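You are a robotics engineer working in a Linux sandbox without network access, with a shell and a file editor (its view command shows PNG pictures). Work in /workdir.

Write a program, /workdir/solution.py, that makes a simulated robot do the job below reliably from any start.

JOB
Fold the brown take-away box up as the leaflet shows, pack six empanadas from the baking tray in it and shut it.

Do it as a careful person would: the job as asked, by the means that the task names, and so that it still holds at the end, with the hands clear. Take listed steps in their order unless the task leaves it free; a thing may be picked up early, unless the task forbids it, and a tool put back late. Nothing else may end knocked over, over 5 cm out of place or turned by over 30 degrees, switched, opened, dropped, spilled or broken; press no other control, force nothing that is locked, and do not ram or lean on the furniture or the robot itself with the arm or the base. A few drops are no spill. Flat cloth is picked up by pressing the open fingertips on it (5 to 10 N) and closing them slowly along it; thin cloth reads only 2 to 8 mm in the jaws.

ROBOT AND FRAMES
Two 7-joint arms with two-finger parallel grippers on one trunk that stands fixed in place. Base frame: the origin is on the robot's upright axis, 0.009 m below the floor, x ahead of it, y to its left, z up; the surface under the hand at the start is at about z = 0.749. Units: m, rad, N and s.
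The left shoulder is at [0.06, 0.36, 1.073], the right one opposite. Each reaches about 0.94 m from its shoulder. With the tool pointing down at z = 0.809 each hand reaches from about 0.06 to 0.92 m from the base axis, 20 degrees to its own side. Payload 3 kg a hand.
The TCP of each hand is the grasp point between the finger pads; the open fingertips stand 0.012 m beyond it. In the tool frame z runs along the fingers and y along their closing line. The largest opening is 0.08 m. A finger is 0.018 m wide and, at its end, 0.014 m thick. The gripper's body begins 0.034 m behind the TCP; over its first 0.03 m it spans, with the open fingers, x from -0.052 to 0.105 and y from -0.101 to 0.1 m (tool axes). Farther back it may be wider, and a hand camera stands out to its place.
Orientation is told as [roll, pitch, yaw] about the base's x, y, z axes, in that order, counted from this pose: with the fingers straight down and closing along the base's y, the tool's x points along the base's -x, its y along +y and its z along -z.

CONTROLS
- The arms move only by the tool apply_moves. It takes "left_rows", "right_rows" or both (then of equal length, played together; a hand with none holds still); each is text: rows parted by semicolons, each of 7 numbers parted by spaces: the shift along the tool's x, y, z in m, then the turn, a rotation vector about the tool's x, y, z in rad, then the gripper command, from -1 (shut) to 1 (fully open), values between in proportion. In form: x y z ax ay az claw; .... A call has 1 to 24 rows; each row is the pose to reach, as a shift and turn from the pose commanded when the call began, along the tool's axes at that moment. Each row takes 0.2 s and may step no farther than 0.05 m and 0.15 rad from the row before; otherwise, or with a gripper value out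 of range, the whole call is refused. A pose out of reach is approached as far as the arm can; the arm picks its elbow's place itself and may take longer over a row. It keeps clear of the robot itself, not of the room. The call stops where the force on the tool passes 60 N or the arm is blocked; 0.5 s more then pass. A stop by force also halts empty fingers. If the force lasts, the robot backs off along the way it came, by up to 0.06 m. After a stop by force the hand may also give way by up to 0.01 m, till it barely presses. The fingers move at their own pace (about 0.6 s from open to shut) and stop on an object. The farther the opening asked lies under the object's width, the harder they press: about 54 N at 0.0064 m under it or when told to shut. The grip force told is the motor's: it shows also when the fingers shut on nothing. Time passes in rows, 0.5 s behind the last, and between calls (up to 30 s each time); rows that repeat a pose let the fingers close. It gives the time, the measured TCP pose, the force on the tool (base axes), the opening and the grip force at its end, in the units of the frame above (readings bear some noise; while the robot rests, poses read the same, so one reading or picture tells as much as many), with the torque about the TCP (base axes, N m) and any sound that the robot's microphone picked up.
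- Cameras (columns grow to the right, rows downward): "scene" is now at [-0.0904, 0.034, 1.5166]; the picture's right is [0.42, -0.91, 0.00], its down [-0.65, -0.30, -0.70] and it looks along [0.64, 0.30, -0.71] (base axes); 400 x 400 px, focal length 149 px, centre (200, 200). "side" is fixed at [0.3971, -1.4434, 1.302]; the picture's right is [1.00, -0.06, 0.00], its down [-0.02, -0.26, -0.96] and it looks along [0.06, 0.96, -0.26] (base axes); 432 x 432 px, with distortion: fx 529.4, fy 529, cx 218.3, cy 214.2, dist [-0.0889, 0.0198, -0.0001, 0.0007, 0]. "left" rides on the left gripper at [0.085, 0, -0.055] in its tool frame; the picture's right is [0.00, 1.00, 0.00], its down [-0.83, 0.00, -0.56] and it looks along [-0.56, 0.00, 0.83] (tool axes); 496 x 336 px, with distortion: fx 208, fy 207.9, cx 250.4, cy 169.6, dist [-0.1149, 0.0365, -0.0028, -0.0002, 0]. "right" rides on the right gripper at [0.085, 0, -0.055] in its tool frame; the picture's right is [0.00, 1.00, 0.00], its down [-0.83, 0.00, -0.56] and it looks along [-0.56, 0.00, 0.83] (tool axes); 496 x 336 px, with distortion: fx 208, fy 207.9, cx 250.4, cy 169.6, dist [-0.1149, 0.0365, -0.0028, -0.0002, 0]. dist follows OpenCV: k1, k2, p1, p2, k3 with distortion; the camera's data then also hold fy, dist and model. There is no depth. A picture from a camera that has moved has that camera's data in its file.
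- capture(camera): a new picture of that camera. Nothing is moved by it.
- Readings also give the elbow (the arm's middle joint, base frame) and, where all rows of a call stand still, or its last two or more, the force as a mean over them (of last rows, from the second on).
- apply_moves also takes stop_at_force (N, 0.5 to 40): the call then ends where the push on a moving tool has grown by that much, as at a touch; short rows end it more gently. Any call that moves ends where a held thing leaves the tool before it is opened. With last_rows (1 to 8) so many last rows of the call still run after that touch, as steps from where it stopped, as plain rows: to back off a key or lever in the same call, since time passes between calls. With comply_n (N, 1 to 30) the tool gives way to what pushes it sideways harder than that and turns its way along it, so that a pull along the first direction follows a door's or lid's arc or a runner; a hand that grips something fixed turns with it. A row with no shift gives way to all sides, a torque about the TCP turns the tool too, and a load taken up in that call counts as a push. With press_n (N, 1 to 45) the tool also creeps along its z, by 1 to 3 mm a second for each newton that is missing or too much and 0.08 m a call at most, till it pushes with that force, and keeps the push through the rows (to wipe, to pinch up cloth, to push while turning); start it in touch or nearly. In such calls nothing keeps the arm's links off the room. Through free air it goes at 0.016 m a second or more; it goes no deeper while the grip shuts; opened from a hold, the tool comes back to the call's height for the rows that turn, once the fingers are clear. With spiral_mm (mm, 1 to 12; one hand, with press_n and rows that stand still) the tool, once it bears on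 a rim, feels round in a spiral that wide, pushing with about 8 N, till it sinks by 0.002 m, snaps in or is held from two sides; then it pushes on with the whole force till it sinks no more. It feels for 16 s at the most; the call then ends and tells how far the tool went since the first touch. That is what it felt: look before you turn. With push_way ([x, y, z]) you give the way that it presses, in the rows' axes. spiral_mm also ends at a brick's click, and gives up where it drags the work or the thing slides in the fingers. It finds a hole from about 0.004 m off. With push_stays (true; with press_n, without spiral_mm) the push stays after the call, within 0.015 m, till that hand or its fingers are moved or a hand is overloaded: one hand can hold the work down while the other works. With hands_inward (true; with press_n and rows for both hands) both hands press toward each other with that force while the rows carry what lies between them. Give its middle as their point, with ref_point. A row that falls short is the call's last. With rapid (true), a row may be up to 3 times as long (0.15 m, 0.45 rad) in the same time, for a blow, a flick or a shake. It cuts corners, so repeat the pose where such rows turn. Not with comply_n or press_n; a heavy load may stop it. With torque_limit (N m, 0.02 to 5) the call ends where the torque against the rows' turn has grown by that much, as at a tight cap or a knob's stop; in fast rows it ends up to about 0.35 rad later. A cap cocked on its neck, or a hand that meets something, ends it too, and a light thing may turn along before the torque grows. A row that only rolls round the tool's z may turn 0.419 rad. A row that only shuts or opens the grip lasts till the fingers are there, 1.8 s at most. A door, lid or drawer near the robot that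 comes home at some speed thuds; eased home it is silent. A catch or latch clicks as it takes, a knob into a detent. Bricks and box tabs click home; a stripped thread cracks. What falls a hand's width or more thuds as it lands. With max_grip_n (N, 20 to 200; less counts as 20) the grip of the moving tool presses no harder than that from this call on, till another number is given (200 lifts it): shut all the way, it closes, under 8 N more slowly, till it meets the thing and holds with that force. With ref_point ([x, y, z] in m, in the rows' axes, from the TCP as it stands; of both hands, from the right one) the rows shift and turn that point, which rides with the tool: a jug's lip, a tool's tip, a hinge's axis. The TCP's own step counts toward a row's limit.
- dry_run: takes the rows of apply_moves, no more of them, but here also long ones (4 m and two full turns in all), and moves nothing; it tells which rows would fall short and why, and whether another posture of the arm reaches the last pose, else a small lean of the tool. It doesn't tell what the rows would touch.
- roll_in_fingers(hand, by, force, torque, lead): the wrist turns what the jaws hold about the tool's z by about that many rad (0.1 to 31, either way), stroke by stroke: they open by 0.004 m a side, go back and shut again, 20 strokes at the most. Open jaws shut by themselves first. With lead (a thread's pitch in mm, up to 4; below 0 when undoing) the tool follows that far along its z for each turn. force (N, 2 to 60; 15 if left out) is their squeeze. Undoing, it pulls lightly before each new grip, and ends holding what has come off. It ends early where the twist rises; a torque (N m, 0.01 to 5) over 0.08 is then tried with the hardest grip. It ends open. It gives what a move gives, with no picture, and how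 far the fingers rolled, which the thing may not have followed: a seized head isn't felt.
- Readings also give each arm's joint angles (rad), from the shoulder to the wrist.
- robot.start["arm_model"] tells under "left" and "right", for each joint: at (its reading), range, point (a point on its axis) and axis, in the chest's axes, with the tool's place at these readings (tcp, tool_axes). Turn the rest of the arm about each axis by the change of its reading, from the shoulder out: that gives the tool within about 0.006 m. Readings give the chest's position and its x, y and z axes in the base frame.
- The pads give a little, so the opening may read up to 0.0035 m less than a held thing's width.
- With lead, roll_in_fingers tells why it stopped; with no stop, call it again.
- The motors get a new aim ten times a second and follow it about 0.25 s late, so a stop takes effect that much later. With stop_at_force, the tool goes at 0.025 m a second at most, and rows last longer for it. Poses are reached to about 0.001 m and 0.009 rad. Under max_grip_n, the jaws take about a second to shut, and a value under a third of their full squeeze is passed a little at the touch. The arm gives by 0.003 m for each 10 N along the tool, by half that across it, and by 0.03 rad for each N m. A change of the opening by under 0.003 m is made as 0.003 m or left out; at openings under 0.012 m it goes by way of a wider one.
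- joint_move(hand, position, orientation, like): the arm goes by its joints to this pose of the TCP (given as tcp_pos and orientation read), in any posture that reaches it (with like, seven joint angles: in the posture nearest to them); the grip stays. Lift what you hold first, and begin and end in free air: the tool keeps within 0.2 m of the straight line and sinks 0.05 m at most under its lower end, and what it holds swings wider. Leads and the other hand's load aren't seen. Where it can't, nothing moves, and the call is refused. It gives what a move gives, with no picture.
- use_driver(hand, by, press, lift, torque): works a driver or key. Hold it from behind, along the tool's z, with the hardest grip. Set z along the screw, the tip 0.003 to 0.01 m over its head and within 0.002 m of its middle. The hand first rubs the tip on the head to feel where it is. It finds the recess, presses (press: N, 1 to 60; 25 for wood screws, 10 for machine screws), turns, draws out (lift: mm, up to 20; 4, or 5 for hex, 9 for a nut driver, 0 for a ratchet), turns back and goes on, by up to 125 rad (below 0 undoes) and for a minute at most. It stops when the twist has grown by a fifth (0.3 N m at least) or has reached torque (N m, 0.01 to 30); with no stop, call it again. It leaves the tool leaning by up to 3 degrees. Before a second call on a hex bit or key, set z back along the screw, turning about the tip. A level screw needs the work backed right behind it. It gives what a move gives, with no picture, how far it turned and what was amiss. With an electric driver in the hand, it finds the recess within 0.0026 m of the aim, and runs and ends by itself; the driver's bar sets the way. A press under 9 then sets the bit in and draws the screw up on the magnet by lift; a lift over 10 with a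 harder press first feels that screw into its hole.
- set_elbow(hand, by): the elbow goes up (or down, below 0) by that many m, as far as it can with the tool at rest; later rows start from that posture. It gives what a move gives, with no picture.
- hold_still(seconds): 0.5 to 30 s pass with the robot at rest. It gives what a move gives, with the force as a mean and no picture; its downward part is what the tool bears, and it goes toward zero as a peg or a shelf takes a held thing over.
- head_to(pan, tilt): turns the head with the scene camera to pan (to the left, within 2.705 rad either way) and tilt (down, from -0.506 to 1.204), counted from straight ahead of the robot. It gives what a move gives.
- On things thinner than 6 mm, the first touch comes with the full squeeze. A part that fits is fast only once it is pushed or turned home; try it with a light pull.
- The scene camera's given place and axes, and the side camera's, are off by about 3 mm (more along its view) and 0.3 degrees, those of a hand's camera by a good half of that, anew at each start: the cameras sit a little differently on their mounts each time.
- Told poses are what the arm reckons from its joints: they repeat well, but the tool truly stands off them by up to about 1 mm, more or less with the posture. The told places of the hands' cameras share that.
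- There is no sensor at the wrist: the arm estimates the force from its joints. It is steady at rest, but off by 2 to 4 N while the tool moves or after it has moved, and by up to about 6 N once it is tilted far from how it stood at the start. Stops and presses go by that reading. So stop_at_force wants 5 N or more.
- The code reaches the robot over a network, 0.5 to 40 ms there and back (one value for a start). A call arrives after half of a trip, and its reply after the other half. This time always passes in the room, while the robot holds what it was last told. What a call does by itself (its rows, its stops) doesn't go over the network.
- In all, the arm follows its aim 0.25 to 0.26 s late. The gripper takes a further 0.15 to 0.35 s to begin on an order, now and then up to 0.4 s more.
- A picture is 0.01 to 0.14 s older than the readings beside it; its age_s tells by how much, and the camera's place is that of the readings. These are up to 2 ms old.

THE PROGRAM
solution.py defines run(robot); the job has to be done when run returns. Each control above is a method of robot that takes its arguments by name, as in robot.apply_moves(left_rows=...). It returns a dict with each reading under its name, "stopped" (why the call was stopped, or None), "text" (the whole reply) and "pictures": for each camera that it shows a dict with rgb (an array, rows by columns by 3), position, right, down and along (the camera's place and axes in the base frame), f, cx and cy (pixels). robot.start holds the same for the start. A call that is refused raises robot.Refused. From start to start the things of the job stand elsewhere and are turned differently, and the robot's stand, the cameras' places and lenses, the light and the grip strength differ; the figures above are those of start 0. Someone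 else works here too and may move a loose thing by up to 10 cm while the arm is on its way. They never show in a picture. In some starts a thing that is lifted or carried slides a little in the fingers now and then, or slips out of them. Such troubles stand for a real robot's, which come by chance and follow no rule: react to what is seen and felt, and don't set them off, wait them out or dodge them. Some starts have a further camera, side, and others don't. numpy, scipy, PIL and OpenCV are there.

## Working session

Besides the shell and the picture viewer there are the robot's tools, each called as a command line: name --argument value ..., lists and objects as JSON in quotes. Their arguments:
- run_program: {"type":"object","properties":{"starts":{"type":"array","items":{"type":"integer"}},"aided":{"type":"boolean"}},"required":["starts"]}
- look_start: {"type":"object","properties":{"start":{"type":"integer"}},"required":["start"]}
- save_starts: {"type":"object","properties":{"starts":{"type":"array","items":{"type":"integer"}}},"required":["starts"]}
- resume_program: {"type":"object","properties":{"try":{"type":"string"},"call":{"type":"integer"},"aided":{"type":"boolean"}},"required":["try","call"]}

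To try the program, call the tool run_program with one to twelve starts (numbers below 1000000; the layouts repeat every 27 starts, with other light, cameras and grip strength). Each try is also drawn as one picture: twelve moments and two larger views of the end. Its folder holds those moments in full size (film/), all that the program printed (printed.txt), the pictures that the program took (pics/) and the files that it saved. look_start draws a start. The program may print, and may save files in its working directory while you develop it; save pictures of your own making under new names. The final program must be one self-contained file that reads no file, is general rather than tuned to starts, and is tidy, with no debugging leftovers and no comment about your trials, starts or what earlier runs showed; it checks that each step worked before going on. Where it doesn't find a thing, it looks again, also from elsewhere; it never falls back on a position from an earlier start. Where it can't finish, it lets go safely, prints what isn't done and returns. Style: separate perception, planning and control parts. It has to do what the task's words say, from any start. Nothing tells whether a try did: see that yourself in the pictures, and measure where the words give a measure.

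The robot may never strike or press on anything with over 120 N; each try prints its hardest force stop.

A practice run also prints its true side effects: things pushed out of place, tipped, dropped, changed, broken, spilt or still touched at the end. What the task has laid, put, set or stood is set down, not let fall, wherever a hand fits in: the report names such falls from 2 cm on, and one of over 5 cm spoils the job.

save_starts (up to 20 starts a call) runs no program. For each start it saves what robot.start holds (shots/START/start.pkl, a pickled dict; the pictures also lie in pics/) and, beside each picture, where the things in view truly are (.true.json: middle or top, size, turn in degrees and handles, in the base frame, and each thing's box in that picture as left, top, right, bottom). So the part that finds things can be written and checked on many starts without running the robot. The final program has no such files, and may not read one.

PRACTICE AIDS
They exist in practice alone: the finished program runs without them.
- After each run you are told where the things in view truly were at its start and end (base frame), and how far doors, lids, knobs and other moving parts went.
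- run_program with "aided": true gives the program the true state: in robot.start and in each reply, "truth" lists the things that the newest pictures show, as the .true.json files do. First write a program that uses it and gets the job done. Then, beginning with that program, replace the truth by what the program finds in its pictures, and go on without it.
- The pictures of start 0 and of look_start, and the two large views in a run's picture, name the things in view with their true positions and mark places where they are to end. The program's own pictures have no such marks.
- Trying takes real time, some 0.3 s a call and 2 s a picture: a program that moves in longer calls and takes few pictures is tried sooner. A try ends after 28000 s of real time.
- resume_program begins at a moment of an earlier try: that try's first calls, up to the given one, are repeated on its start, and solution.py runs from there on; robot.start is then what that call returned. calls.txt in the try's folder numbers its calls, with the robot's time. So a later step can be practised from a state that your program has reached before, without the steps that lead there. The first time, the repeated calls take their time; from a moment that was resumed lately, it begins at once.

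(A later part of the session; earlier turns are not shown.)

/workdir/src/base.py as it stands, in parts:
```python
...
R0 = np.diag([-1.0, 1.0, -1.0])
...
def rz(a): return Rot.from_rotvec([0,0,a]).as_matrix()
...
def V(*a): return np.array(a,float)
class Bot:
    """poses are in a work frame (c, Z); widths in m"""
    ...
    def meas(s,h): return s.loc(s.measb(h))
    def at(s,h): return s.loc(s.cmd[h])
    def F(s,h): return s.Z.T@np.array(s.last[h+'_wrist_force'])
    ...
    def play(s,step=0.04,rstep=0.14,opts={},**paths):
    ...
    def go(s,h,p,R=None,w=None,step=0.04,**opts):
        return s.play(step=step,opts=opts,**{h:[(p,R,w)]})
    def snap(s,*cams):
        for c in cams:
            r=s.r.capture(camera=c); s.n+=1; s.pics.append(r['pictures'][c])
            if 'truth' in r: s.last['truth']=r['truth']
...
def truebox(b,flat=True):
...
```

```bash
cd /workdir; cat $(ls -d runs/* | tail -1)/log.txt | cut -c1-170
```

```text
--- right side phi0 0 a 20 press 8
press  th -1.4 phi  0 w76.0/76.0 g  0 Fz 23 Fu  4 a 19.6 gap  4.4 h  0.7 sh -0  
close  th -1.5 phi  0 w70.6/70.0 g  3 Fz 22 Fu  4 a 17.9 gap  0.7 h  0.7 sh -2  
tilt   th  1.6 phi  4 w70.2/70.0 g  2 Fz 14 Fu  1 a 17.4 gap  0.9 h  0.5 sh -4  
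tilt   th  4.5 phi  0 w69.8/70.0 g  0 Fz 12 Fu  0 a 18.0 gap  0.1 h -6.6 sh -4  
tilt   th  7.8 phi  0 w69.8/70.0 g  0 Fz 10 Fu  1 a 17.9 gap  0.8 h-10.9 sh -4  
tilt   th 10.7 phi  0 w69.8/70.0 g  0 Fz 12 Fu  1 a 18.0 gap  1.4 h-15.2 sh -4  
step   th 10.9 phi  0 w66.2/66.9 g  0 Fz 12 Fu  2 a 18.3 gap -2.4 h-15.4 sh -3  
tilt   th 13.7 phi  0 w65.9/66.9 g  0 Fz 13 Fu  4 a 18.3 gap -1.7 h-19.5 sh -3  
off    th 14.8 phi  0 w66.7/66.9 g  0 Fz -3 Fu -1 a -2.8 gap 38.7 h-86.6 sh -3  
--- right side phi0 0 a 20 press 8
press  th -1.4 phi  0 w75.5/76.0 g  0 Fz 21 Fu  3 a 20.5 gap  3.1 h  1.1 sh -0  
close  th -1.5 phi  0 w70.1/70.0 g  2 Fz 20 Fu  3 a 16.7 gap  1.4 h  0.9 sh -4  
tilt   th  1.5 phi  4 w69.8/70.0 g  1 Fz 15 Fu  2 a 16.9 gap  0.9 h  0.8 sh -6  
step   th  1.6 phi  4 w69.4/66.9 g 15 Fz 13 Fu  3 a 17.1 gap  0.4 h  0.8 sh -6  
tilt   th  4.6 phi  8 w67.4/66.9 g  3 Fz 12 Fu  3 a 14.7 gap  1.0 h  0.5 sh -7  
tilt   th  7.7 phi  0 w66.6/66.9 g  0 Fz 11 Fu  1 a 15.0 gap  0.4 h-10.8 sh -7  
step   th  7.6 phi  0 w63.2/63.8 g  0 Fz 12 Fu  2 a 15.7 gap -3.6 h-10.8 sh -7  
tilt   th 10.6 phi  0 w63.2/63.8 g  0 Fz 10 Fu  2 a 14.8 gap -2.0 h-14.8 sh -7  
tilt   th 13.7 phi  0 w63.0/63.8 g  0 Fz 11 Fu  2 a 15.1 gap -1.4 h-19.2 sh -7  
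step   th 14.0 phi  0 w59.5/60.7 g  0 Fz 12 Fu  2 a 15.4 gap -5.2 h-19.5 sh -7  
off    th 15.1 phi  0 w60.2/60.7 g  0 Fz -4 Fu -3 a -5.4 gap 35.1 h-86.2 sh -6  
--- right lid wing phi0 0 a 20 press 11
press  th -1.5 phi  0 w68.0/67.5 g  0 Fz 29 Fu  5 a 20.6 gap  3.9 h  0.6 sh -1  
close  th -1.6 phi  0 w63.5/61.5 g  8 Fz 29 Fu  8 a 19.5 gap  0.5 h  0.7 sh -2  
tilt   th  1.2 phi  4 w63.4/61.5 g  7 Fz 20 Fu  5 a 20.4 gap -0.5 h  0.8 sh -3  
tilt   th  4.0 phi  8 w63.0/61.5 g  6 Fz 19 Fu  5 a 20.6 gap -0.9 h  0.7 sh -3  
tilt   th  6.8 phi 12 w62.9/61.5 g  5 Fz 16 Fu  2 a 20.0 gap -0.1 h  0.6 sh -4  
tilt   th 10.0 phi 18 w62.6/61.5 g  3 Fz 18 Fu  3 a 20.4 gap -0.3 h  0.4 sh -4  
step   th 10.4 phi 18 w61.4/58.4 g 19 Fz 20 Fu  5 a 19.6 gap -0.7 h  0.5 sh -5  
tilt   th 13.3 phi 23 w60.6/58.4 g 15 Fz 20 Fu  6 a 19.5 gap -0.6 h -0.0 sh -6  
tilt   th 16.1 phi 28 w60.2/58.4 g 11 Fz 19 Fu  4 a 19.7 gap -0.4 h  0.1 sh -6  
step   th 16.6 phi 28 w58.2/55.3 g 18 Fz 24 Fu  7 a 18.5 gap -1.2 h -0.1 sh -6  
tilt   th 19.6 phi 33 w57.4/55.3 g 12 Fz 21 Fu  5 a 18.4 gap -0.8 h -0.3 sh -7  
tilt   th 22.5 phi 37 w56.6/55.3 g  8 Fz 21 Fu  4 a 18.5 gap -0.6 h -0.6 sh -7  
step   th 22.9 phi 38 w55.7/52.2 g 16 Fz 25 Fu  7 a 17.7 gap -0.5 h -0.1 sh -8  
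tilt   th 25.8 phi 43 w54.6/52.2 g 11 Fz 24 Fu  6 a 18.2 gap -0.9 h -0.5 sh -8  
step   th 25.7 phi 17 w47.4/49.1 g  0 Fz 21 Fu  3 a 11.7 gap -3.9 h-16.3 sh-12  
tilt   th 28.8 phi 17 w47.4/49.1 g  0 Fz 19 Fu  4 a 11.9 gap -2.7 h-19.9 sh-12  
tilt   th 32.0 phi 17 w47.4/49.1 g  0 Fz 19 Fu  3 a 12.3 gap -1.7 h-23.2 sh-12  
step   th 32.1 phi 17 w46.6/46.0 g  0 Fz 25 Fu  8 a 12.2 gap -2.4 h-23.3 sh-12  
off    th 32.8 phi 17 w45.6/46.0 g  0 Fz -2 Fu -2 a -9.4 gap 55.4 h-74.8 sh-12  
--- right lid wing phi0 17 a 20 press 11
press  th -0.8 phi 17 w65.0/65.6 g  0 Fz 23 Fu  8 a 21.1 gap  2.4 h 12.6 sh -1  
close  th -0.6 phi 17 w62.7/59.6 g 16 Fz 23 Fu  7 a 20.9 gap  0.3 h 12.3 sh -3  
tilt   th  1.2 phi 20 w62.6/59.6 g 14 Fz 19 Fu  5 a 21.0 gap  0.4 h 12.1 sh -3  
step   th  1.4 phi 19 w57.0/56.5 g  3 Fz 22 Fu  6 a 15.9 gap -0.3 h 12.0 sh -7  
tilt   th  4.2 phi 23 w56.6/56.5 g  1 Fz 18 Fu  5 a 14.9 gap  0.7 h 12.0 sh -8  
tilt   th  7.2 phi 28 w56.3/56.5 g  0 Fz 18 Fu  6 a 15.0 gap  0.8 h 11.6 sh -9  
step   th  7.6 phi 28 w55.8/53.4 g 14 Fz 20 Fu  6 a 15.1 gap  0.4 h 11.9 sh -9  
tilt   th 10.5 phi 33 w55.0/53.4 g 10 Fz 20 Fu  5 a 15.3 gap  0.2 h 11.7 sh -9  
tilt   th 13.2 phi 37 w54.6/53.4 g  6 Fz 19 Fu  5 a 15.6 gap  0.3 h 11.8 sh -9  
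step   th 14.0 phi 39 w53.3/50.3 g 16 Fz 22 Fu  8 a 15.5 gap -0.3 h 11.4 sh -9  
tilt   th 16.5 phi 43 w52.5/50.3 g 12 Fz 22 Fu  8 a 14.8 gap  0.4 h 11.5 sh-10  
tilt   th 19.5 phi 48 w51.5/50.3 g  6 Fz 19 Fu  4 a 15.2 gap  0.3 h 11.5 sh-10  
step   th 20.1 phi 49 w50.2/47.2 g 15 Fz 26 Fu  7 a 14.6 gap  0.2 h 11.3 sh-11  
tilt   th 22.7 phi 53 w49.3/47.2 g 10 Fz 23 Fu  4 a 14.5 gap  0.4 h 11.3 sh-11  
tilt   th 25.6 phi 57 w48.5/47.2 g  5 Fz 23 Fu  4 a 15.0 gap  0.4 h 11.2 sh-11  
step   th 26.4 phi 59 w46.9/44.1 g 14 Fz 28 Fu  6 a 14.6 gap  0.2 h 11.0 sh-11  
tilt   th 29.1 phi 63 w45.9/44.1 g  9 Fz 25 Fu  5 a 15.0 gap  0.1 h 11.1 sh-11  
tilt   th 31.9 phi 67 w45.1/44.1 g  3 Fz 24 Fu  4 a 15.4 gap  0.2 h 10.9 sh-11  
off    th 32.8 phi 32 w44.5/44.1 g  0 Fz -3 Fu -3 a -9.2 gap 52.4 h-63.2 sh-12  
```

```bash
cd /workdir
cat > src/e1.py <<'EOF'
T=0.0024; FT=0.014
LOG=open('log.txt','w')
def P(*a): print(*a,file=LOG,flush=True)
def ang(b,name):
    for t in b.last['truth']:
        if t['name'][20:]==name: return t['now']*D
    return np.nan
class Stroke:
    def __init__(s,b,h,name,hinge,out,L,yaw,verbose=1):
        s.b,s.h,s.name,s.hinge,s.L,s.v=b,h,name,hinge,L,verbose
        s.u=V(np.cos(out),np.sin(out),0); s.ax=np.cross(V(0,0,1),-s.u)
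        s.R1=rz(yaw)@R0; s.s=np.sign(s.R1[:,1]@-s.u)
    def pose(s,th,w,pr):
        R=Rot.from_rotvec(s.ax*th).as_matrix()@s.R1
        return (V(*s.hinge,T-pr)-s.u*s.uA-R@V(0,s.s*(w/2+FT),0.012),R,w)
    def rep(s,tag,lvl=1):
        b,h,L,u=s.b,s.h,s.L,s.u
        if lvl>s.v and not b.last['stopped']: return
        p,R=b.meas(h); wm=b.last[h+'_width']; bx=[t for t in b.last['truth'] if t['name']=='brown take-away box'][0]
        sh=(b.Z.T@(np.array(bx['centre'])-b.c))@u
        th=np.arcsin(-s.s*R[2,1]); A=p+R@V(0,s.s*wm/2,0.012); B=p+R@V(0,-s.s*wm/2,0.012); f=ang(b,s.name)
        E=V(*s.hinge,T/2)+u*(sh+L*np.cos(f))+V(0,0,L*np.sin(f)); e=E-B
        P('%-8s th%3.0f phi%3.0f w%.0f g%2.0f Fz%2.0f a%3.0f gap%3.0f h%3.0f sh%3.0f'%(tag,th/D,f/D,wm*1e3,b.last[h+'_grip_force'],b.F(h)[2],((V(*s.hinge,0)-A)@u+sh)*1e3,e@R[:,1]*s.s*1e3,-e@R[:,2]*1e3,sh*1e3),b.last['stopped'] or '')
    def mv(s,*p,**k): s.b.play(**k,**{s.h:list(p)})
    def look(s):
        b,h=s.b,s.h; truebox(b); s.uA=0.03
        s.mv((b.at(h)[0]*[1,1,0]+[0,0,0.14],),s.pose(0,0.08,-0.13)); b.snap(h); truebox(b)
        return ang(b,s.name)
    def g(s): return s.b.last[s.h+'_grip_force']
    def stick(s,phi0,thmax=30,Fz=28,gap=0.004,hold=3):
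        b,L=s.b,s.L
        a=0.08-gap-L*np.cos(phi0); w=0.08; s.uA=a+FT
        th=-1.5*D if phi0<3*D else 1*D; pr=0.012
        P('--- stick',s.name,'phi0 %.0f a %.0f'%(phi0/D,a*1e3))
        s.mv(s.pose(th,w,-0.06),s.pose(th,w,-0.006)); s.mv(s.pose(th,w,pr),step=0.003); s.rep('press',2)
        for i in range(5):
            w-=0.0031; s.mv(*[s.pose(th,w,pr)]*3); s.rep('close',2)
            if s.g()>5: break
        th=max(th,0)
        while th<thmax*D-1e-6:
            th+=3*D; pr+=np.clip((Fz-b.F(s.h)[2])*0.0002,-0.001,0.002)
            s.mv(s.pose(th,w,pr)); s.rep('tilt',2)
            n=0
            while s.g()<6 and n<2:
                w-=0.0031; s.mv(*[s.pose(th,w,pr)]*3); s.rep('step',2); n+=1
            if s.g()<2: break
        b.last=b.r.hold_still(seconds=hold); s.rep('held')
        s.off(th,w)
    def off(s,th,w):
        w2=min(0.08,w+0.01)
        p,R,_=s.pose(th,w,-0.002)
        s.mv((p,R,w),(p,R,w2),(p+[0,0,0.005],R,0.08),(p+[0,0,0.01]+s.u*0.01,R,0.08),(p+[0,0,0.08]+s.u*0.02,R,0.08)); s.rep('off')
    def fold(s,phi0,phi1,Fz=28,gap=0.005,hold=5,thend=25,amax=0.05):
        b,L=s.b,s.L
        th0=np.clip(np.arcsin((L*np.sin(phi0)-0.022)/0.094),1*D,20*D)
        s.uA=min(amax+FT,(0.08-gap+FT-L*np.cos(phi0-th0))/np.cos(th0)); w=0.08; pr=0.014
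        P('--- fold',s.name,'phi0 %.0f a %.0f'%(phi0/D,(s.uA-FT)*1e3))
        s.mv(s.pose(th0,w,-0.06),s.pose(th0,w,-0.006)); s.mv(s.pose(th0,w,pr),step=0.003); s.rep('press',2)
        rows=[]
        phis=np.arange(phi0,phi1+0.01,0.5*D)
        for phi in phis:
            th=th0+(thend*D-th0)*min(1,(phi-phi0)/max(20*D,105*D-phi0)); d=phi-th
            hh=s.uA*np.sin(th)+(0.018 if d<np.pi/2 else 0.001)
            wn=s.uA*np.cos(th)+min(L,hh/np.sin(d))*np.cos(d)+T/2/np.sin(d)*(hh/np.sin(d)<L)-FT-0.001
            if w-wn>0.0031 or phi==phis[-1]:
                if w-wn>0.0015: w=min(wn,w-0.0031)
                rows+=[s.pose(th,w,pr)]*2
                if len(rows)>=6 or phi==phis[-1]:
                    s.mv(*rows); rows=[]; s.rep('f%.0f'%(phi/D),2)
                    pr+=np.clip((Fz-b.F(s.h)[2])*0.0002,-0.002,0.002)
        b.last=b.r.hold_still(seconds=hold); s.rep('held')
        s.off(th,w)
    def run(s,target,end):
        for i in range(5):
            f=s.look()
            if f>target*D: break
            if f<30*D: s.stick(f)
            else: s.fold(f,end*D); break
EOF
cat src/base.py src/e1.py > solution.py; cat >> solution.py <<'EOF'
def run(robot):
    b=Bot(robot)
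    b.c=V(0.554,-0.0455,0.7487); b.Z=rz(10.7*D)
    b.go('left',b.at('left')[0]+[-0.1,0,0.05])
    Stroke(b,'right','right side',(-0.106,0),np.pi,0.052,90*D,2).run(75,135)
    Stroke(b,'right','left side',(0.106,0),0,0.052,90*D).run(75,135)
EOF
```

```text
(no output)
```

run_program --starts '[13]' --aided true

```text
start 13: the program ran to its end; ended at 214 s after 170 calls; force stops 2, the hardest at 60 N; side effects: order box is still touched; order box left side is still touched; picture: runs/018_start13/film.png
truly, at the start (base frame, m): brown take-away box middle [0.554, -0.045, 0.75], turned -169.0 degrees; empanada middle [0.682, 0.27, 0.764], turned 123.0 degrees; brown take-away box inside top [0.554, -0.047, 0.751], turned -169.0 degrees; empanada middle [0.628, 0.495, 0.764], turned 129.0 degrees; empanada middle [0.558, 0.446, 0.764], turned 122.0 degrees; empanada middle [0.752, 0.319, 0.764], turned 128.0 degrees; empanada middle [0.62, 0.358, 0.764], turned 127.0 degrees; empanada middle [0.69, 0.407, 0.764], turned 120.0 degrees; brown take-away box front wall middle [0.529, 0.084, 0.75], turned to -0.0 degrees (shut 90.0, open 0.0); brown take-away box right side middle [0.424, -0.07, 0.75], turned to 0.0 degrees (shut 90.0, open 0.0); brown take-away box right front ear middle [0.399, 0.06, 0.75], turned to -0.0 degrees (shut 90.0, open 0.0); brown take-away box wall top middle [0.524, 0.113, 0.75], turned to -0.0 degrees (shut 90.0, open 0.0); brown take-away box inner wall middle [0.518, 0.141, 0.75], turned to -0.0 degrees (shut 90.0, open 0.0); brown take-away box left side middle [0.684, -0.021, 0.75], turned to 0.0 degrees (shut 90.0, open 0.0); brown take-away box back wall middle [0.578, -0.175, 0.75], turned to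 -0.0 degrees (shut 90.0, open 0.0); brown take-away box left front ear middle [0.659, 0.109, 0.75], turned to -0.0 degrees (shut 90.0, open 0.0)
truly, at the end (base frame, m): brown take-away box middle [0.515, -0.045, 0.75], turned -168.0 degrees; empanada middle [0.682, 0.27, 0.764], turned 123.0 degrees; brown take-away box inside top [0.515, -0.046, 0.751], turned -168.0 degrees; empanada middle [0.628, 0.495, 0.764], turned 129.0 degrees; empanada middle [0.558, 0.446, 0.764], turned 122.0 degrees; empanada middle [0.752, 0.319, 0.764], turned 128.0 degrees; empanada middle [0.62, 0.358, 0.764], turned 127.0 degrees; empanada middle [0.69, 0.407, 0.764], turned 120.0 degrees; brown take-away box left side middle [0.64, -0.018, 0.765], turned to 34.6 degrees (shut 90.0, open 0.0); brown take-away box left back ear middle [0.667, -0.146, 0.765], turned to 0.0 degrees (shut 90.0, open 0.0); brown take-away box left front ear middle [0.611, 0.111, 0.765], turned to 0.1 degrees (shut 90.0, open 0.0); brown take-away box back wall middle [0.542, -0.174, 0.75], turned to 0.0 degrees (shut 90.0, open 0.0); brown take-away box front wall middle [0.487, 0.084, 0.75], turned to 0.1 degrees (shut 90.0, open 0.0); brown take-away box wall top middle [0.48, 0.113, 0.75], turned to -0.0 degrees (shut 90.0, open 0.0); brown take-away box inner wall middle [0.474, 0.141, 0.75], turned to 0.0 degrees (shut 90.0, open 0.0); brown take-away box right side middle [0.388, -0.072, 0.762], turned to 26.9 degrees (shut 90.0, open 0.0)
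truly, parts that move: brown take-away box front wall turns from 90 (shut) to 0 (open) degrees: -0 at the start, -0 to 0.1 on the way, 0.1 at the end; brown take-away box right side turns from 90 (shut) to 0 (open) degrees: 0 at the start, 0 to 52.6 on the way, 26.9 at the end; brown take-away box right front ear turns from 90 (shut) to 0 (open) degrees: -0 at the start, -0.7 to -0 on the way, -0.7 at the end; brown take-away box wall top turns from 90 (shut) to 0 (open) degrees: -0 at the start, -0 to -0 on the way, -0 at the end; brown take-away box inner wall turns from 90 (shut) to 0 (open) degrees: -0 at the start, -0 to -0 on the way, 0 at the end; brown take-away box left side turns from 90 (shut) to 0 (open) degrees: 0 at the start, 0 to 52.5 on the way, 34.6 at the end; brown take-away box back wall turns from 90 (shut) to 0 (open) degrees: -0 at the start, -0.1 to 0.1 on the way, 0 at the end; brown take-away box left front ear turns from 90 (shut) to 0 (open) degrees: -0 at the start, -0 to 0.1 on the way, 0.1 at the end
   #29 stopped in row 1 (right hand): the force on the tool passed its limit at 60 N (the readings are from after the stop); the commanded pose is now the measured one
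   #160 stopped in row 2 (right hand): the force on the tool passed its limit at 60 N (the readings are from after the stop); the commanded pose is now the measured one
```

```bash
cd /workdir; cat $(ls -d runs/* | tail -1)/log.txt | cut -c1-170
```

```text
--- stick right side phi0 0 a 24
press    th -1 phi  0 w80 g 0 Fz33 a 24 gap  4 h  1 sh -0 
close    th -1 phi  0 w77 g 1 Fz33 a 24 gap  1 h  1 sh  1 
close    th -1 phi  0 w74 g 1 Fz31 a 20 gap  2 h  1 sh -5 
close    th -1 phi  0 w71 g 3 Fz30 a 19 gap  0 h  1 sh -7 
close    th -1 phi  0 w71 g15 Fz31 a 19 gap  0 h  1 sh -7 
tilt     th  1 phi  3 w68 g 3 Fz20 a 16 gap  1 h  1 sh-11 
step     th  1 phi  4 w68 g22 Fz22 a 16 gap -0 h  1 sh-12 
tilt     th  4 phi  7 w68 g21 Fz22 a 15 gap  1 h  1 sh-13 
tilt     th  7 phi 11 w68 g20 Fz23 a 16 gap  0 h  1 sh-13 
tilt     th 10 phi 15 w67 g15 Fz25 a 15 gap  0 h  1 sh-14 
tilt     th 12 phi 19 w67 g14 Fz25 a 16 gap  0 h  1 sh-14 
tilt     th 15 phi 24 w66 g10 Fz29 a 16 gap  0 h  0 sh-14 
tilt     th 18 phi 28 w65 g 7 Fz27 a 16 gap  0 h  1 sh-14 
tilt     th 21 phi 10 w64 g 0 Fz28 a 16 gap -1 h-20 sh-13 
step     th 22 phi 10 w63 g 0 Fz33 a 16 gap -2 h-20 sh-13 
step     th 22 phi 10 w57 g 0 Fz30 a 16 gap -7 h-20 sh-13 
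held     th 22 phi 10 w57 g 0 Fz31 a 16 gap -7 h-20 sh-13 
off      th 24 phi 10 w80 g 0 Fz-3 a -2 gap 65 h-88 sh-17 
--- stick right side phi0 10 a 25
press    th -1 phi 10 w79 g 0 Fz23 a 25 gap  3 h 10 sh -1 
close    th -1 phi 10 w79 g 0 Fz23 a 26 gap  3 h 10 sh -2 
close    th -1 phi 11 w76 g17 Fz22 a 25 gap  0 h  9 sh -4 
tilt     th  2 phi 15 w76 g15 Fz24 a 25 gap  0 h  9 sh -4 
tilt     th  2 phi 12 w76 g 0 Fz 1 a 20 gap  4 h  6 sh -9 stopped in row 1 (right hand): the force on the tool passed its limit at 60 N (the readings are from after the s
step     th  5 phi 12 w72 g 7 Fz24 a 20 gap  1 h  3 sh-10 
tilt     th  8 phi 16 w72 g 6 Fz26 a 20 gap  1 h  3 sh-10 
tilt     th 11 phi 21 w71 g 4 Fz26 a 20 gap  1 h  3 sh-10 
step     th 11 phi 21 w71 g17 Fz28 a 20 gap  0 h  3 sh-10 
tilt     th 14 phi 26 w70 g13 Fz29 a 21 gap -0 h  3 sh-10 
tilt     th 17 phi 31 w70 g 9 Fz31 a 21 gap  0 h  3 sh-10 
tilt     th 20 phi 36 w69 g 4 Fz27 a 21 gap  0 h  3 sh-10 
step     th 21 phi 37 w68 g19 Fz32 a 21 gap  0 h  3 sh-10 
tilt     th 24 phi 42 w67 g13 Fz28 a 21 gap  0 h  3 sh-10 
tilt     th 27 phi 47 w66 g 6 Fz28 a 22 gap  0 h  3 sh-10 
tilt     th 30 phi 51 w65 g 0 Fz26 a 22 gap  0 h  3 sh-10 
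step     th 30 phi 53 w64 g12 Fz31 a 22 gap  0 h  3 sh-10 
held     th 30 phi 53 w64 g11 Fz31 a 22 gap  0 h  3 sh-10 
off      th 32 phi 27 w80 g 0 Fz-3 a -2 gap 74 h-76 sh-17 
--- stick right side phi0 27 a 30
press    th -1 phi 27 w79 g 0 Fz25 a 30 gap  3 h 23 sh -2 
close    th -1 phi 27 w79 g 0 Fz24 a 30 gap  3 h 23 sh -3 
close    th -1 phi 27 w73 g 0 Fz22 a 30 gap -3 h 23 sh -3 
close    th -0 phi 27 w70 g 0 Fz24 a 30 gap -6 h 23 sh -3 
close    th -0 phi 28 w66 g 0 Fz22 a 30 gap -9 h 24 sh -2 
close    th -0 phi 32 w63 g 0 Fz23 a 30 gap-11 h 27 sh -2 
tilt     th  2 phi 35 w63 g 0 Fz24 a 29 gap-10 h 26 sh -3 
step     th  2 phi 35 w63 g 0 Fz24 a 30 gap-10 h 26 sh -3 
step     th  3 phi 40 w58 g 0 Fz25 a 30 gap-13 h 29 sh -3 
held     th  3 phi 40 w58 g 0 Fz24 a 30 gap-13 h 29 sh -3 
off      th  5 phi 28 w80 g 0 Fz-1 a 17 gap 22 h-64 sh -4 
--- stick right side phi0 28 a 30
press    th -1 phi 28 w79 g 0 Fz25 a 30 gap  4 h 24 sh -2 
close    th -1 phi 28 w79 g 0 Fz25 a 30 gap  4 h 24 sh -3 
close    th -1 phi 28 w74 g 0 Fz23 a 30 gap -2 h 24 sh -3 
close    th -1 phi 28 w71 g 0 Fz23 a 30 gap -5 h 24 sh -3 
close    th -1 phi 28 w67 g 0 Fz24 a 30 gap -9 h 24 sh -2 
close    th -1 phi 31 w64 g 0 Fz24 a 30 gap-11 h 26 sh -2 
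tilt     th  2 phi 35 w63 g 0 Fz25 a 31 gap-11 h 26 sh -2 
step     th  2 phi 39 w60 g 0 Fz26 a 30 gap-12 h 28 sh -2 
step     th  3 phi 39 w60 g 0 Fz27 a 30 gap-12 h 28 sh -3 
held     th  3 phi 39 w60 g 0 Fz27 a 30 gap-12 h 28 sh -3 
off      th  4 phi 27 w80 g 0 Fz-1 a 40 gap -2 h-65 sh 18 
--- stick right side phi0 27 a 30
press    th -1 phi 27 w79 g 0 Fz25 a 30 gap  3 h 23 sh -2 
close    th -1 phi 27 w79 g 0 Fz26 a 31 gap  3 h 23 sh -3 
close    th -1 phi 27 w73 g 0 Fz25 a 30 gap -3 h 23 sh -3 
close    th -0 phi 27 w69 g 0 Fz25 a 30 gap -7 h 23 sh -2 
close    th -0 phi 27 w69 g 0 Fz24 a 30 gap -7 h 23 sh -3 
close    th -0 phi 31 w64 g 0 Fz24 a 30 gap-11 h 26 sh -3 
tilt     th  2 phi 35 w64 g 0 Fz26 a 30 gap-10 h 26 sh -3 
step     th  2 phi 38 w60 g 0 Fz23 a 30 gap-12 h 28 sh -3 
step     th  2 phi 40 w57 g 0 Fz26 a 30 gap-13 h 30 sh -3 
held     th  2 phi 40 w57 g 0 Fz26 a 30 gap-14 h 30 sh -3 
off      th  4 phi 27 w80 g 0 Fz-2 a 36 gap  2 h-65 sh 14 
--- stick left side phi0 0 a 24
held     th 23 phi 12 w60 g 0 Fz30 a 20 gap -8 h-22 sh -1 
off      th 23 phi 12 w80 g 0 Fz-0 a -0 gap 62 h-86 sh-13 
--- stick left side phi0 12 a 25
held     th 27 phi 24 w57 g 0 Fz30 a 23 gap-14 h-18 sh  1 
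off      th 27 phi 24 w80 g 0 Fz 1 a  6 gap 61 h-79 sh-10 
--- stick left side phi0 24 a 28
held     th  3 phi 38 w58 g 0 Fz23 a 27 gap-11 h 27 sh  3 
off      th  3 phi 25 w80 g 0 Fz-1 a 10 gap 27 h-62 sh -9 
--- stick left side phi0 25 a 29
held     th  3 phi 39 w58 g 0 Fz22 a 28 gap-12 h 28 sh  4 
off      th  3 phi 25 w80 g 0 Fz 0 a 10 gap 26 h-62 sh-10 
--- stick left side phi0 25 a 29
held     th  3 phi 39 w58 g 1 Fz24 a 29 gap-12 h 28 sh  3 
off      th  3 phi 33 w67 g 3 Fz11 a 28 gap -6 h 23 sh -6 stopped in row 2 (right hand): the force on the tool passed its limit at 60 N (the readings are from after the s
```

```bash
cd /workdir
python - <<'EOF'
s=open('/workdir/src/e1.py').read()
a=s.index('    def stick(s'); b=s.index('    def run(s,')
s=s[:a]+'''    def step(s,th,pr):
        w=s.b.last[s.h+'_width']-0.0032; s.mv(*[s.pose(th,w,pr)]*3); s.rep('step',2); return w
    def stick(s,phi0,thmax=33,Fz=30,gap=0.004,hold=3):
        b,L=s.b,s.L
        a=0.079-gap-L*np.cos(phi0); w=0.079; s.uA=a+FT
        th=0.3*D if phi0<3*D else 3*D; pr=0.014
        P('--- stick',s.name,'phi0 %.0f a %.0f'%(phi0/D,a*1e3))
        s.mv(s.pose(th,w,-0.06),s.pose(th,w,-0.006)); s.mv(s.pose(th,w,pr),step=0.003); s.rep('press',2)
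        for i in range(5):
            w=s.step(th,pr)
            if s.g()>8: break
        while th<thmax*D-1e-6:
            th+=3*D; pr+=np.clip((Fz-b.F(s.h)[2])*0.0002,-0.001,0.002)
            s.mv(s.pose(th,w,pr)); s.rep('tilt',2)
            n=0
            while s.g()<10 and n<2: w=s.step(th,pr); n+=1
            if s.g()<2: break
        b.last=b.r.hold_still(seconds=hold); s.rep('held')
        s.off(th,w)
    def off(s,th,w):
        p,R,_=s.pose(th,w,-0.002)
        s.mv((p,R,w),(p,R,w),(p,R,w),(p+[0,0,0.002],R,0.08),(p+[0,0,0.002],R,0.08),(p+[0,0,0.002],R,0.08),(p+[0,0,0.01]+s.u*0.01,R,0.08),(p+[0,0,0.08]+s.u*0.02,R,0.08)); s.rep('off')
    def fold(s,phi0,phi1,Fz=28,gap=0.005,hold=5,thend=25,amax=0.05):
        b,L=s.b,s.L
        th0=np.clip(np.arcsin((L*np.sin(phi0)-0.025)/0.094),1*D,20*D)
        s.uA=min(amax+FT,(0.079-gap+FT-L*np.cos(phi0-th0))/np.cos(th0)); w=0.079; pr=0.013
        P('--- fold',s.name,'phi0 %.0f a %.0f'%(phi0/D,(s.uA-FT)*1e3))
        s.mv(s.pose(th0,w,-0.06),s.pose(th0,w,-0.006)); s.mv(s.pose(th0,w,pr),step=0.003); s.rep('press',2)
        rows=[]; path=[]
        phis=np.arange(phi0,phi1+0.01,0.5*D)
        for phi in phis:
            th=np.clip(0.4*(phi-40*D),th0,thend*D); d=phi-th
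            hh=s.uA*np.sin(th)+(0.018 if d<np.pi/2 else 0.001)
            wn=s.uA*np.cos(th)+min(L,hh/np.sin(d))*np.cos(d)+T/2/np.sin(d)*(hh/np.sin(d)<L)-FT-0.001
            while w-wn>0.0036 or phi==phis[-1] and w-wn>0.0015:
                w-=0.0036
                rows+=[s.pose(th,w,pr)]*2; path.append((th,w,phi))
                if len(rows)>=6 or phi==phis[-1]:
                    s.mv(*rows); rows=[]; s.rep('f%.0f'%(phi/D),2)
                    pr+=np.clip((Fz-b.F(s.h)[2])*0.0002,-0.002,0.002)
        if rows: s.mv(*rows)
        b.last=b.r.hold_still(seconds=hold); s.rep('held')
        back=[q for q in path[::-1] if q[2]>0.68*(phi1-13*D)-10*D]
        s.mv(*[s.pose(th,w,pr*0.5) for th,w,_ in back]); s.rep('back',2)
        s.off(*back[-1][:2])
'''+s[b:]
s=s.replace("if f<30*D: s.stick(f)","if s.L*np.sin(f)<0.020: s.stick(f)")
open('/workdir/src/e1.py','w').write(s)
EOF
cat src/base.py src/e1.py > solution.py; cat >> solution.py <<'EOF'
def run(robot):
    b=Bot(robot)
    b.c=V(0.554,-0.0455,0.7487); b.Z=rz(10.7*D)
    b.go('left',b.at('left')[0]+[-0.1,0,0.05])
    Stroke(b,'right','right side',(-0.106,0),np.pi,0.052,90*D,2).run(75,135)
    Stroke(b,'right','left side',(0.106,0),0,0.052,90*D).run(75,135)
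EOF
```

```text
(no output)
```

run_program --starts '[13]' --aided true

```text
start 13: the program ran to its end; ended at 148 s after 109 calls; force stops 0; side effects: none; picture: runs/019_start13/film.png
truly, at the start (base frame, m): brown take-away box middle [0.554, -0.045, 0.75], turned -169.0 degrees; empanada middle [0.682, 0.27, 0.764], turned 123.0 degrees; brown take-away box inside top [0.554, -0.047, 0.751], turned -169.0 degrees; empanada middle [0.628, 0.495, 0.764], turned 129.0 degrees; empanada middle [0.558, 0.446, 0.764], turned 122.0 degrees; empanada middle [0.752, 0.319, 0.764], turned 128.0 degrees; empanada middle [0.62, 0.358, 0.764], turned 127.0 degrees; empanada middle [0.69, 0.407, 0.764], turned 120.0 degrees; brown take-away box front wall middle [0.529, 0.084, 0.75], turned to -0.0 degrees (shut 90.0, open 0.0); brown take-away box right side middle [0.424, -0.07, 0.75], turned to 0.0 degrees (shut 90.0, open 0.0); brown take-away box right front ear middle [0.399, 0.06, 0.75], turned to -0.0 degrees (shut 90.0, open 0.0); brown take-away box wall top middle [0.524, 0.113, 0.75], turned to -0.0 degrees (shut 90.0, open 0.0); brown take-away box inner wall middle [0.518, 0.141, 0.75], turned to -0.0 degrees (shut 90.0, open 0.0); brown take-away box left side middle [0.684, -0.021, 0.75], turned to 0.0 degrees (shut 90.0, open 0.0); brown take-away box back wall middle [0.578, -0.175, 0.75], turned to -0.0 degrees (shut 90.0, open 0.0); brown take-away box left front ear middle [0.659, 0.109, 0.75], turned to -0.0 degrees (shut 90.0, open 0.0)
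truly, at the end (base frame, m): brown take-away box middle [0.588, -0.038, 0.75], turned -170.0 degrees; empanada middle [0.682, 0.27, 0.764], turned 123.0 degrees; brown take-away box inside top [0.588, -0.039, 0.751], turned -170.0 degrees; empanada middle [0.628, 0.495, 0.764], turned 129.0 degrees; empanada middle [0.558, 0.446, 0.764], turned 122.0 degrees; empanada middle [0.752, 0.319, 0.764], turned 128.0 degrees; empanada middle [0.62, 0.358, 0.764], turned 127.0 degrees; empanada middle [0.69, 0.407, 0.764], turned 120.0 degrees; brown take-away box left side middle [0.718, -0.016, 0.75], turned to 0.7 degrees (shut 90.0, open 0.0); brown take-away box left back ear middle [0.74, -0.145, 0.75], turned to 0.1 degrees (shut 90.0, open 0.0); brown take-away box left front ear middle [0.696, 0.114, 0.75], turned to 0.0 degrees (shut 90.0, open 0.0); box leaflet middle [0.879, -0.094, 0.881], turned -90.0 degrees; brown take-away box back wall middle [0.61, -0.168, 0.75], turned to -0.0 degrees (shut 90.0, open 0.0); brown take-away box front wall middle [0.565, 0.092, 0.75], turned to 0.0 degrees (shut 90.0, open 0.0); brown take-away box wall top middle [0.561, 0.121, 0.75], turned to -0.0 degrees (shut 90.0, open 0.0); brown take-away box inner wall middle [0.556, 0.149, 0.75], turned to -0.0 degrees (shut 90.0, open 0.0)
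truly, parts that move: brown take-away box front wall turns from 90 (shut) to 0 (open) degrees: -0 at the start, -0 to -0 on the way, 0 at the end; brown take-away box right side turns from 90 (shut) to 0 (open) degrees: 0 at the start, 0 to 116.6 on the way, 67 at the end; brown take-away box right front ear turns from 90 (shut) to 0 (open) degrees: -0 at the start, -0 to -0 on the way, -0 at the end; brown take-away box wall top turns from 90 (shut) to 0 (open) degrees: -0 at the start, -0 to -0 on the way, -0 at the end; brown take-away box inner wall turns from 90 (shut) to 0 (open) degrees: -0 at the start, -0 to -0 on the way, -0 at the end; brown take-away box left side turns from 90 (shut) to 0 (open) degrees: 0 at the start, 0 to 8.9 on the way, 0.7 at the end; brown take-away box back wall turns from 90 (shut) to 0 (open) degrees: -0 at the start, -0 to -0 on the way, -0 at the end; brown take-away box left front ear turns from 90 (shut) to 0 (open) degrees: -0 at the start, -0 to -0 on the way, 0 at the end
```

```bash
cd /workdir; cat $(ls -d runs/* | tail -1)/log.txt | cut -c1-150
```

```text
--- stick right side phi0 0 a 23
press    th -1 phi  0 w80 g 0 Fz31 a 24 gap  4 h  1 sh -1 
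step     th -1 phi  0 w77 g 0 Fz33 a 24 gap  1 h  1 sh -1 
step     th -1 phi  0 w74 g 0 Fz33 a 21 gap  1 h  1 sh -4 
step     th -1 phi  0 w71 g 2 Fz31 a 18 gap  1 h  1 sh -7 
step     th -1 phi  0 w69 g 8 Fz31 a 17 gap  1 h  1 sh -9 
tilt     th  1 phi  4 w69 g 8 Fz26 a 17 gap  0 h  1 sh -9 
step     th  1 phi  4 w69 g16 Fz25 a 17 gap -0 h  1 sh -9 
tilt     th  4 phi  8 w69 g15 Fz26 a 17 gap  0 h  1 sh-11 
tilt     th  6 phi 11 w68 g13 Fz26 a 17 gap  0 h  1 sh-12 
tilt     th  9 phi 15 w68 g11 Fz28 a 17 gap  0 h  1 sh-12 
tilt     th 12 phi 20 w68 g 8 Fz29 a 17 gap -0 h  1 sh-12 
step     th 13 phi 20 w68 g16 Fz31 a 17 gap -0 h  1 sh-12 
tilt     th 16 phi 25 w67 g13 Fz30 a 17 gap -0 h  1 sh-12 
tilt     th 19 phi 29 w66 g 9 Fz31 a 18 gap -0 h  1 sh-12 
step     th 19 phi 30 w66 g16 Fz33 a 17 gap  1 h  1 sh-13 
tilt     th 22 phi 35 w65 g10 Fz29 a 17 gap  1 h  1 sh-13 
tilt     th 25 phi 40 w64 g 6 Fz30 a 17 gap  1 h  1 sh-13 
step     th 25 phi 40 w64 g15 Fz33 a 17 gap  0 h  1 sh-13 
tilt     th 28 phi 44 w63 g 9 Fz30 a 18 gap  0 h  1 sh-13 
step     th 29 phi 45 w63 g15 Fz35 a 18 gap  0 h  1 sh-13 
tilt     th 32 phi 50 w62 g 8 Fz29 a 18 gap  0 h  1 sh-13 
step     th 32 phi 50 w61 g15 Fz31 a 18 gap  0 h  1 sh-13 
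held     th 32 phi 50 w61 g14 Fz31 a 18 gap  0 h  1 sh-13 
off      th 33 phi 26 w80 g 0 Fz-3 a -4 gap 77 h-76 sh-18 
--- fold right side phi0 26 a 27
press    th -1 phi 26 w79 g 0 Fz27 a 28 gap  5 h 23 sh -2 
f27      th -1 phi 26 w67 g 0 Fz28 a 27 gap -6 h 23 sh -2 
f34      th -1 phi 34 w57 g 0 Fz27 a 27 gap-13 h 29 sh -2 
f55      th  3 phi 44 w46 g 0 Fz27 a 20 gap-13 h 31 sh-10 
f91      th 19 phi 79 w35 g 0 Fz23 a 20 gap -8 h 36 sh-11 
f112     th 24 phi103 w24 g 0 Fz30 a 21 gap -3 h 38 sh-10 
held     th 24 phi117 w17 g 0 Fz30 a 20 gap  3 h 39 sh-11 
back     th 15 phi 69 w39 g 0 Fz10 a 20 gap -9 h 33 sh-12 
off      th 16 phi 67 w80 g 0 Fz-2 a  9 gap 61 h-40 sh-18 
--- stick left side phi0 0 a 23
held     th  8 phi  0 w65 g 0 Fz25 a 23 gap -9 h-13 sh  4 
off      th  9 phi  0 w80 g 0 Fz 0 a 11 gap 31 h-93 sh  0 
--- stick left side phi0 0 a 23
held     th  5 phi  0 w66 g 0 Fz25 a 23 gap -9 h -8 sh  3 
off      th  6 phi  0 w80 g 0 Fz-1 a 10 gap 27 h-89 sh  0 
--- stick left side phi0 0 a 23
held     th  8 phi  0 w65 g 0 Fz26 a 23 gap -9 h-12 sh  3 
off      th  9 phi  0 w80 g 0 Fz-1 a 10 gap 33 h-93 sh -1 
--- stick left side phi0 0 a 23
held     th  8 phi  0 w65 g 0 Fz25 a 23 gap -9 h-12 sh  4 
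off      th  9 phi  0 w80 g 0 Fz 0 a 11 gap 31 h-94 sh  1 
--- stick left side phi0 0 a 23
held     th  6 phi  1 w65 g 0 Fz25 a 22 gap -9 h -8 sh  3 
off      th  6 phi  1 w80 g 0 Fz-1 a 10 gap 27 h-89 sh  0 
```

```bash
cd /workdir; python - <<'EOF'
s=open('/workdir/src/e1.py').read()
s=s.replace("P('%-8s th%3.0f phi%3.0f w%.0f g%2.0f Fz%2.0f a%3.0f gap%3.0f h%3.0f sh%3.0f'%(tag,th/D,f/D,wm*1e3,b.last[h+'_grip_force'],b.F(h)[2],","P('%-5s th%.1f phi%.0f w%.1f g%.0f Fz%.0f M%.2f a%.0f gap%.0f h%.1f sh%.0f'%(tag,th/D,f/D,wm*1e3,b.last[h+'_grip_force'],b.F(h)[2],s.M(),")
s=s.replace("    def g(s):","    def M(s): return -(s.b.Z.T@np.array(s.b.last[s.h+'_moment']))@s.ax\n    def th(s): return np.arcsin(-s.s*s.b.meas(s.h)[1][2,1])\n    def g(s):")
a=s.index("        th=0.3*D if"); b=s.index("        while th<thmax")
s=s[:a]+'''        flat=L*np.sin(phi0)<0.003
        th=-2*D if flat else 3*D; pr=0.013
        P('--- stick',s.name,'phi0 %.0f a %.0f'%(phi0/D,a*1e3))
        s.mv(s.pose(th,w,-0.06),s.pose(th,w,-0.006)); s.mv(s.pose(th,w,pr),step=0.003); s.rep('press',2)
        if flat:
            t0=s.th()
            for i in range(8):
                th+=(1.5 if i==0 else 0.5)*D; pr+=np.clip((Fz-b.F(s.h)[2])*0.0002,-0.001,0.002); s.mv(s.pose(th,w,pr)); s.rep('lean',2)
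                if s.th()-t0>0.2*D: break
        for i in range(5):
            w=s.step(th,pr)
            if s.g()>8: break
'''+s[b:]
s=s.replace("th=np.clip(0.4*(phi-40*D),th0,thend*D)","th=np.clip(0.6*(phi-25*D),th0,thend*D)")
s=s.replace("for i in range(5):\n            f=s.look()","for i in range(3):\n            f=s.look()")
open('/workdir/src/e1.py','w').write(s)
EOF
cat src/base.py src/e1.py > solution.py; cat >> solution.py <<'EOF'
def run(robot):
    b=Bot(robot)
    b.c=V(0.554,-0.0455,0.7487); b.Z=rz(10.7*D)
    b.go('left',b.at('left')[0]+[-0.1,0,0.05])
    Stroke(b,'right','left side',(0.106,0),0,0.052,90*D,2).run(75,135)
    Stroke(b,'right','right side',(-0.106,0),np.pi,0.052,90*D,2).run(75,135)
EOF
```

```text
(no output)
```

run_program --starts '[13]' --aided true

```text
start 13: the program ran to its end; ended at 144 s after 114 calls; force stops 1, the hardest at 60 N; side effects: none; picture: runs/020_start13/film.png
truly, at the start (base frame, m): brown take-away box middle [0.554, -0.045, 0.75], turned -169.0 degrees; empanada middle [0.682, 0.27, 0.764], turned 123.0 degrees; brown take-away box inside top [0.554, -0.047, 0.751], turned -169.0 degrees; empanada middle [0.628, 0.495, 0.764], turned 129.0 degrees; empanada middle [0.558, 0.446, 0.764], turned 122.0 degrees; empanada middle [0.752, 0.319, 0.764], turned 128.0 degrees; empanada middle [0.62, 0.358, 0.764], turned 127.0 degrees; empanada middle [0.69, 0.407, 0.764], turned 120.0 degrees; brown take-away box front wall middle [0.529, 0.084, 0.75], turned to -0.0 degrees (shut 90.0, open 0.0); brown take-away box right side middle [0.424, -0.07, 0.75], turned to 0.0 degrees (shut 90.0, open 0.0); brown take-away box right front ear middle [0.399, 0.06, 0.75], turned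 to -0.0 degrees (shut 90.0, open 0.0); brown take-away box wall top middle [0.524, 0.113, 0.75], turned to -0.0 degrees (shut 90.0, open 0.0); brown take-away box inner wall middle [0.518, 0.141, 0.75], turned to -0.0 degrees (shut 90.0, open 0.0); brown take-away box left side middle [0.684, -0.021, 0.75], turned to 0.0 degrees (shut 90.0, open 0.0); brown take-away box back wall middle [0.578, -0.175, 0.75], turned to -0.0 degrees (shut 90.0, open 0.0); brown take-away box left front ear middle [0.659, 0.109, 0.75], turned to -0.0 degrees (shut 90.0, open 0.0)
truly, at the end (base frame, m): brown take-away box middle [0.575, -0.039, 0.75], turned -169.0 degrees; empanada middle [0.682, 0.27, 0.764], turned 123.0 degrees; brown take-away box inside top [0.576, -0.041, 0.751], turned -169.0 degrees; empanada middle [0.628, 0.495, 0.764], turned 129.0 degrees; empanada middle [0.558, 0.446, 0.764], turned 122.0 degrees; empanada middle [0.752, 0.319, 0.764], turned 128.0 degrees; empanada middle [0.62, 0.358, 0.764], turned 127.0 degrees; empanada middle [0.69, 0.407, 0.764], turned 120.0 degrees; brown take-away box right side middle [0.466, -0.06, 0.776], turned to 79.1 degrees (shut 90.0, open 0.0); brown take-away box right back ear middle [0.49, -0.189, 0.775], turned to -1.2 degrees (shut 90.0, open 0.0); brown take-away box right front ear middle [0.441, 0.07, 0.775], turned to -1.3 degrees (shut 90.0, open 0.0); brown take-away box back wall middle [0.6, -0.169, 0.75], turned to 0.0 degrees (shut 90.0, open 0.0); brown take-away box front wall middle [0.551, 0.091, 0.75], turned to 0.0 degrees (shut 90.0, open 0.0); brown take-away box wall top middle [0.545, 0.119, 0.75], turned to -0.0 degrees (shut 90.0, open 0.0); brown take-away box inner wall middle [0.54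, 0.147, 0.75], turned to -0.0 degrees (shut 90.0, open 0.0); brown take-away box left side middle [0.706, -0.014, 0.75], turned to 0.0 degrees (shut 90.0, open 0.0)
truly, parts that move: brown take-away box front wall turns from 90 (shut) to 0 (open) degrees: -0 at the start, -0 to -0 on the way, 0 at the end; brown take-away box right side turns from 90 (shut) to 0 (open) degrees: 0 at the start, 0 to 136.2 on the way, 79.1 at the end; brown take-away box right front ear turns from 90 (shut) to 0 (open) degrees: -0 at the start, -1.3 to -0 on the way, -1.3 at the end; brown take-away box wall top turns from 90 (shut) to 0 (open) degrees: -0 at the start, -0 to -0 on the way, -0 at the end; brown take-away box inner wall turns from 90 (shut) to 0 (open) degrees: -0 at the start, -0 to -0 on the way, -0 at the end; brown take-away box left side turns from 90 (shut) to 0 (open) degrees: 0 at the start, 0 to 13.3 on the way, 0 at the end; brown take-away box back wall turns from 90 (shut) to 0 (open) degrees: -0 at the start, -0 to -0 on the way, 0 at the end; brown take-away box left front ear turns from 90 (shut) to 0 (open) degrees: -0 at the start, -0 to -0 on the way, 0 at the end
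   #64 stopped in row 1 (right hand): the force on the tool passed its limit at 60 N (the readings are from after the stop); the commanded pose is now the measured one
```

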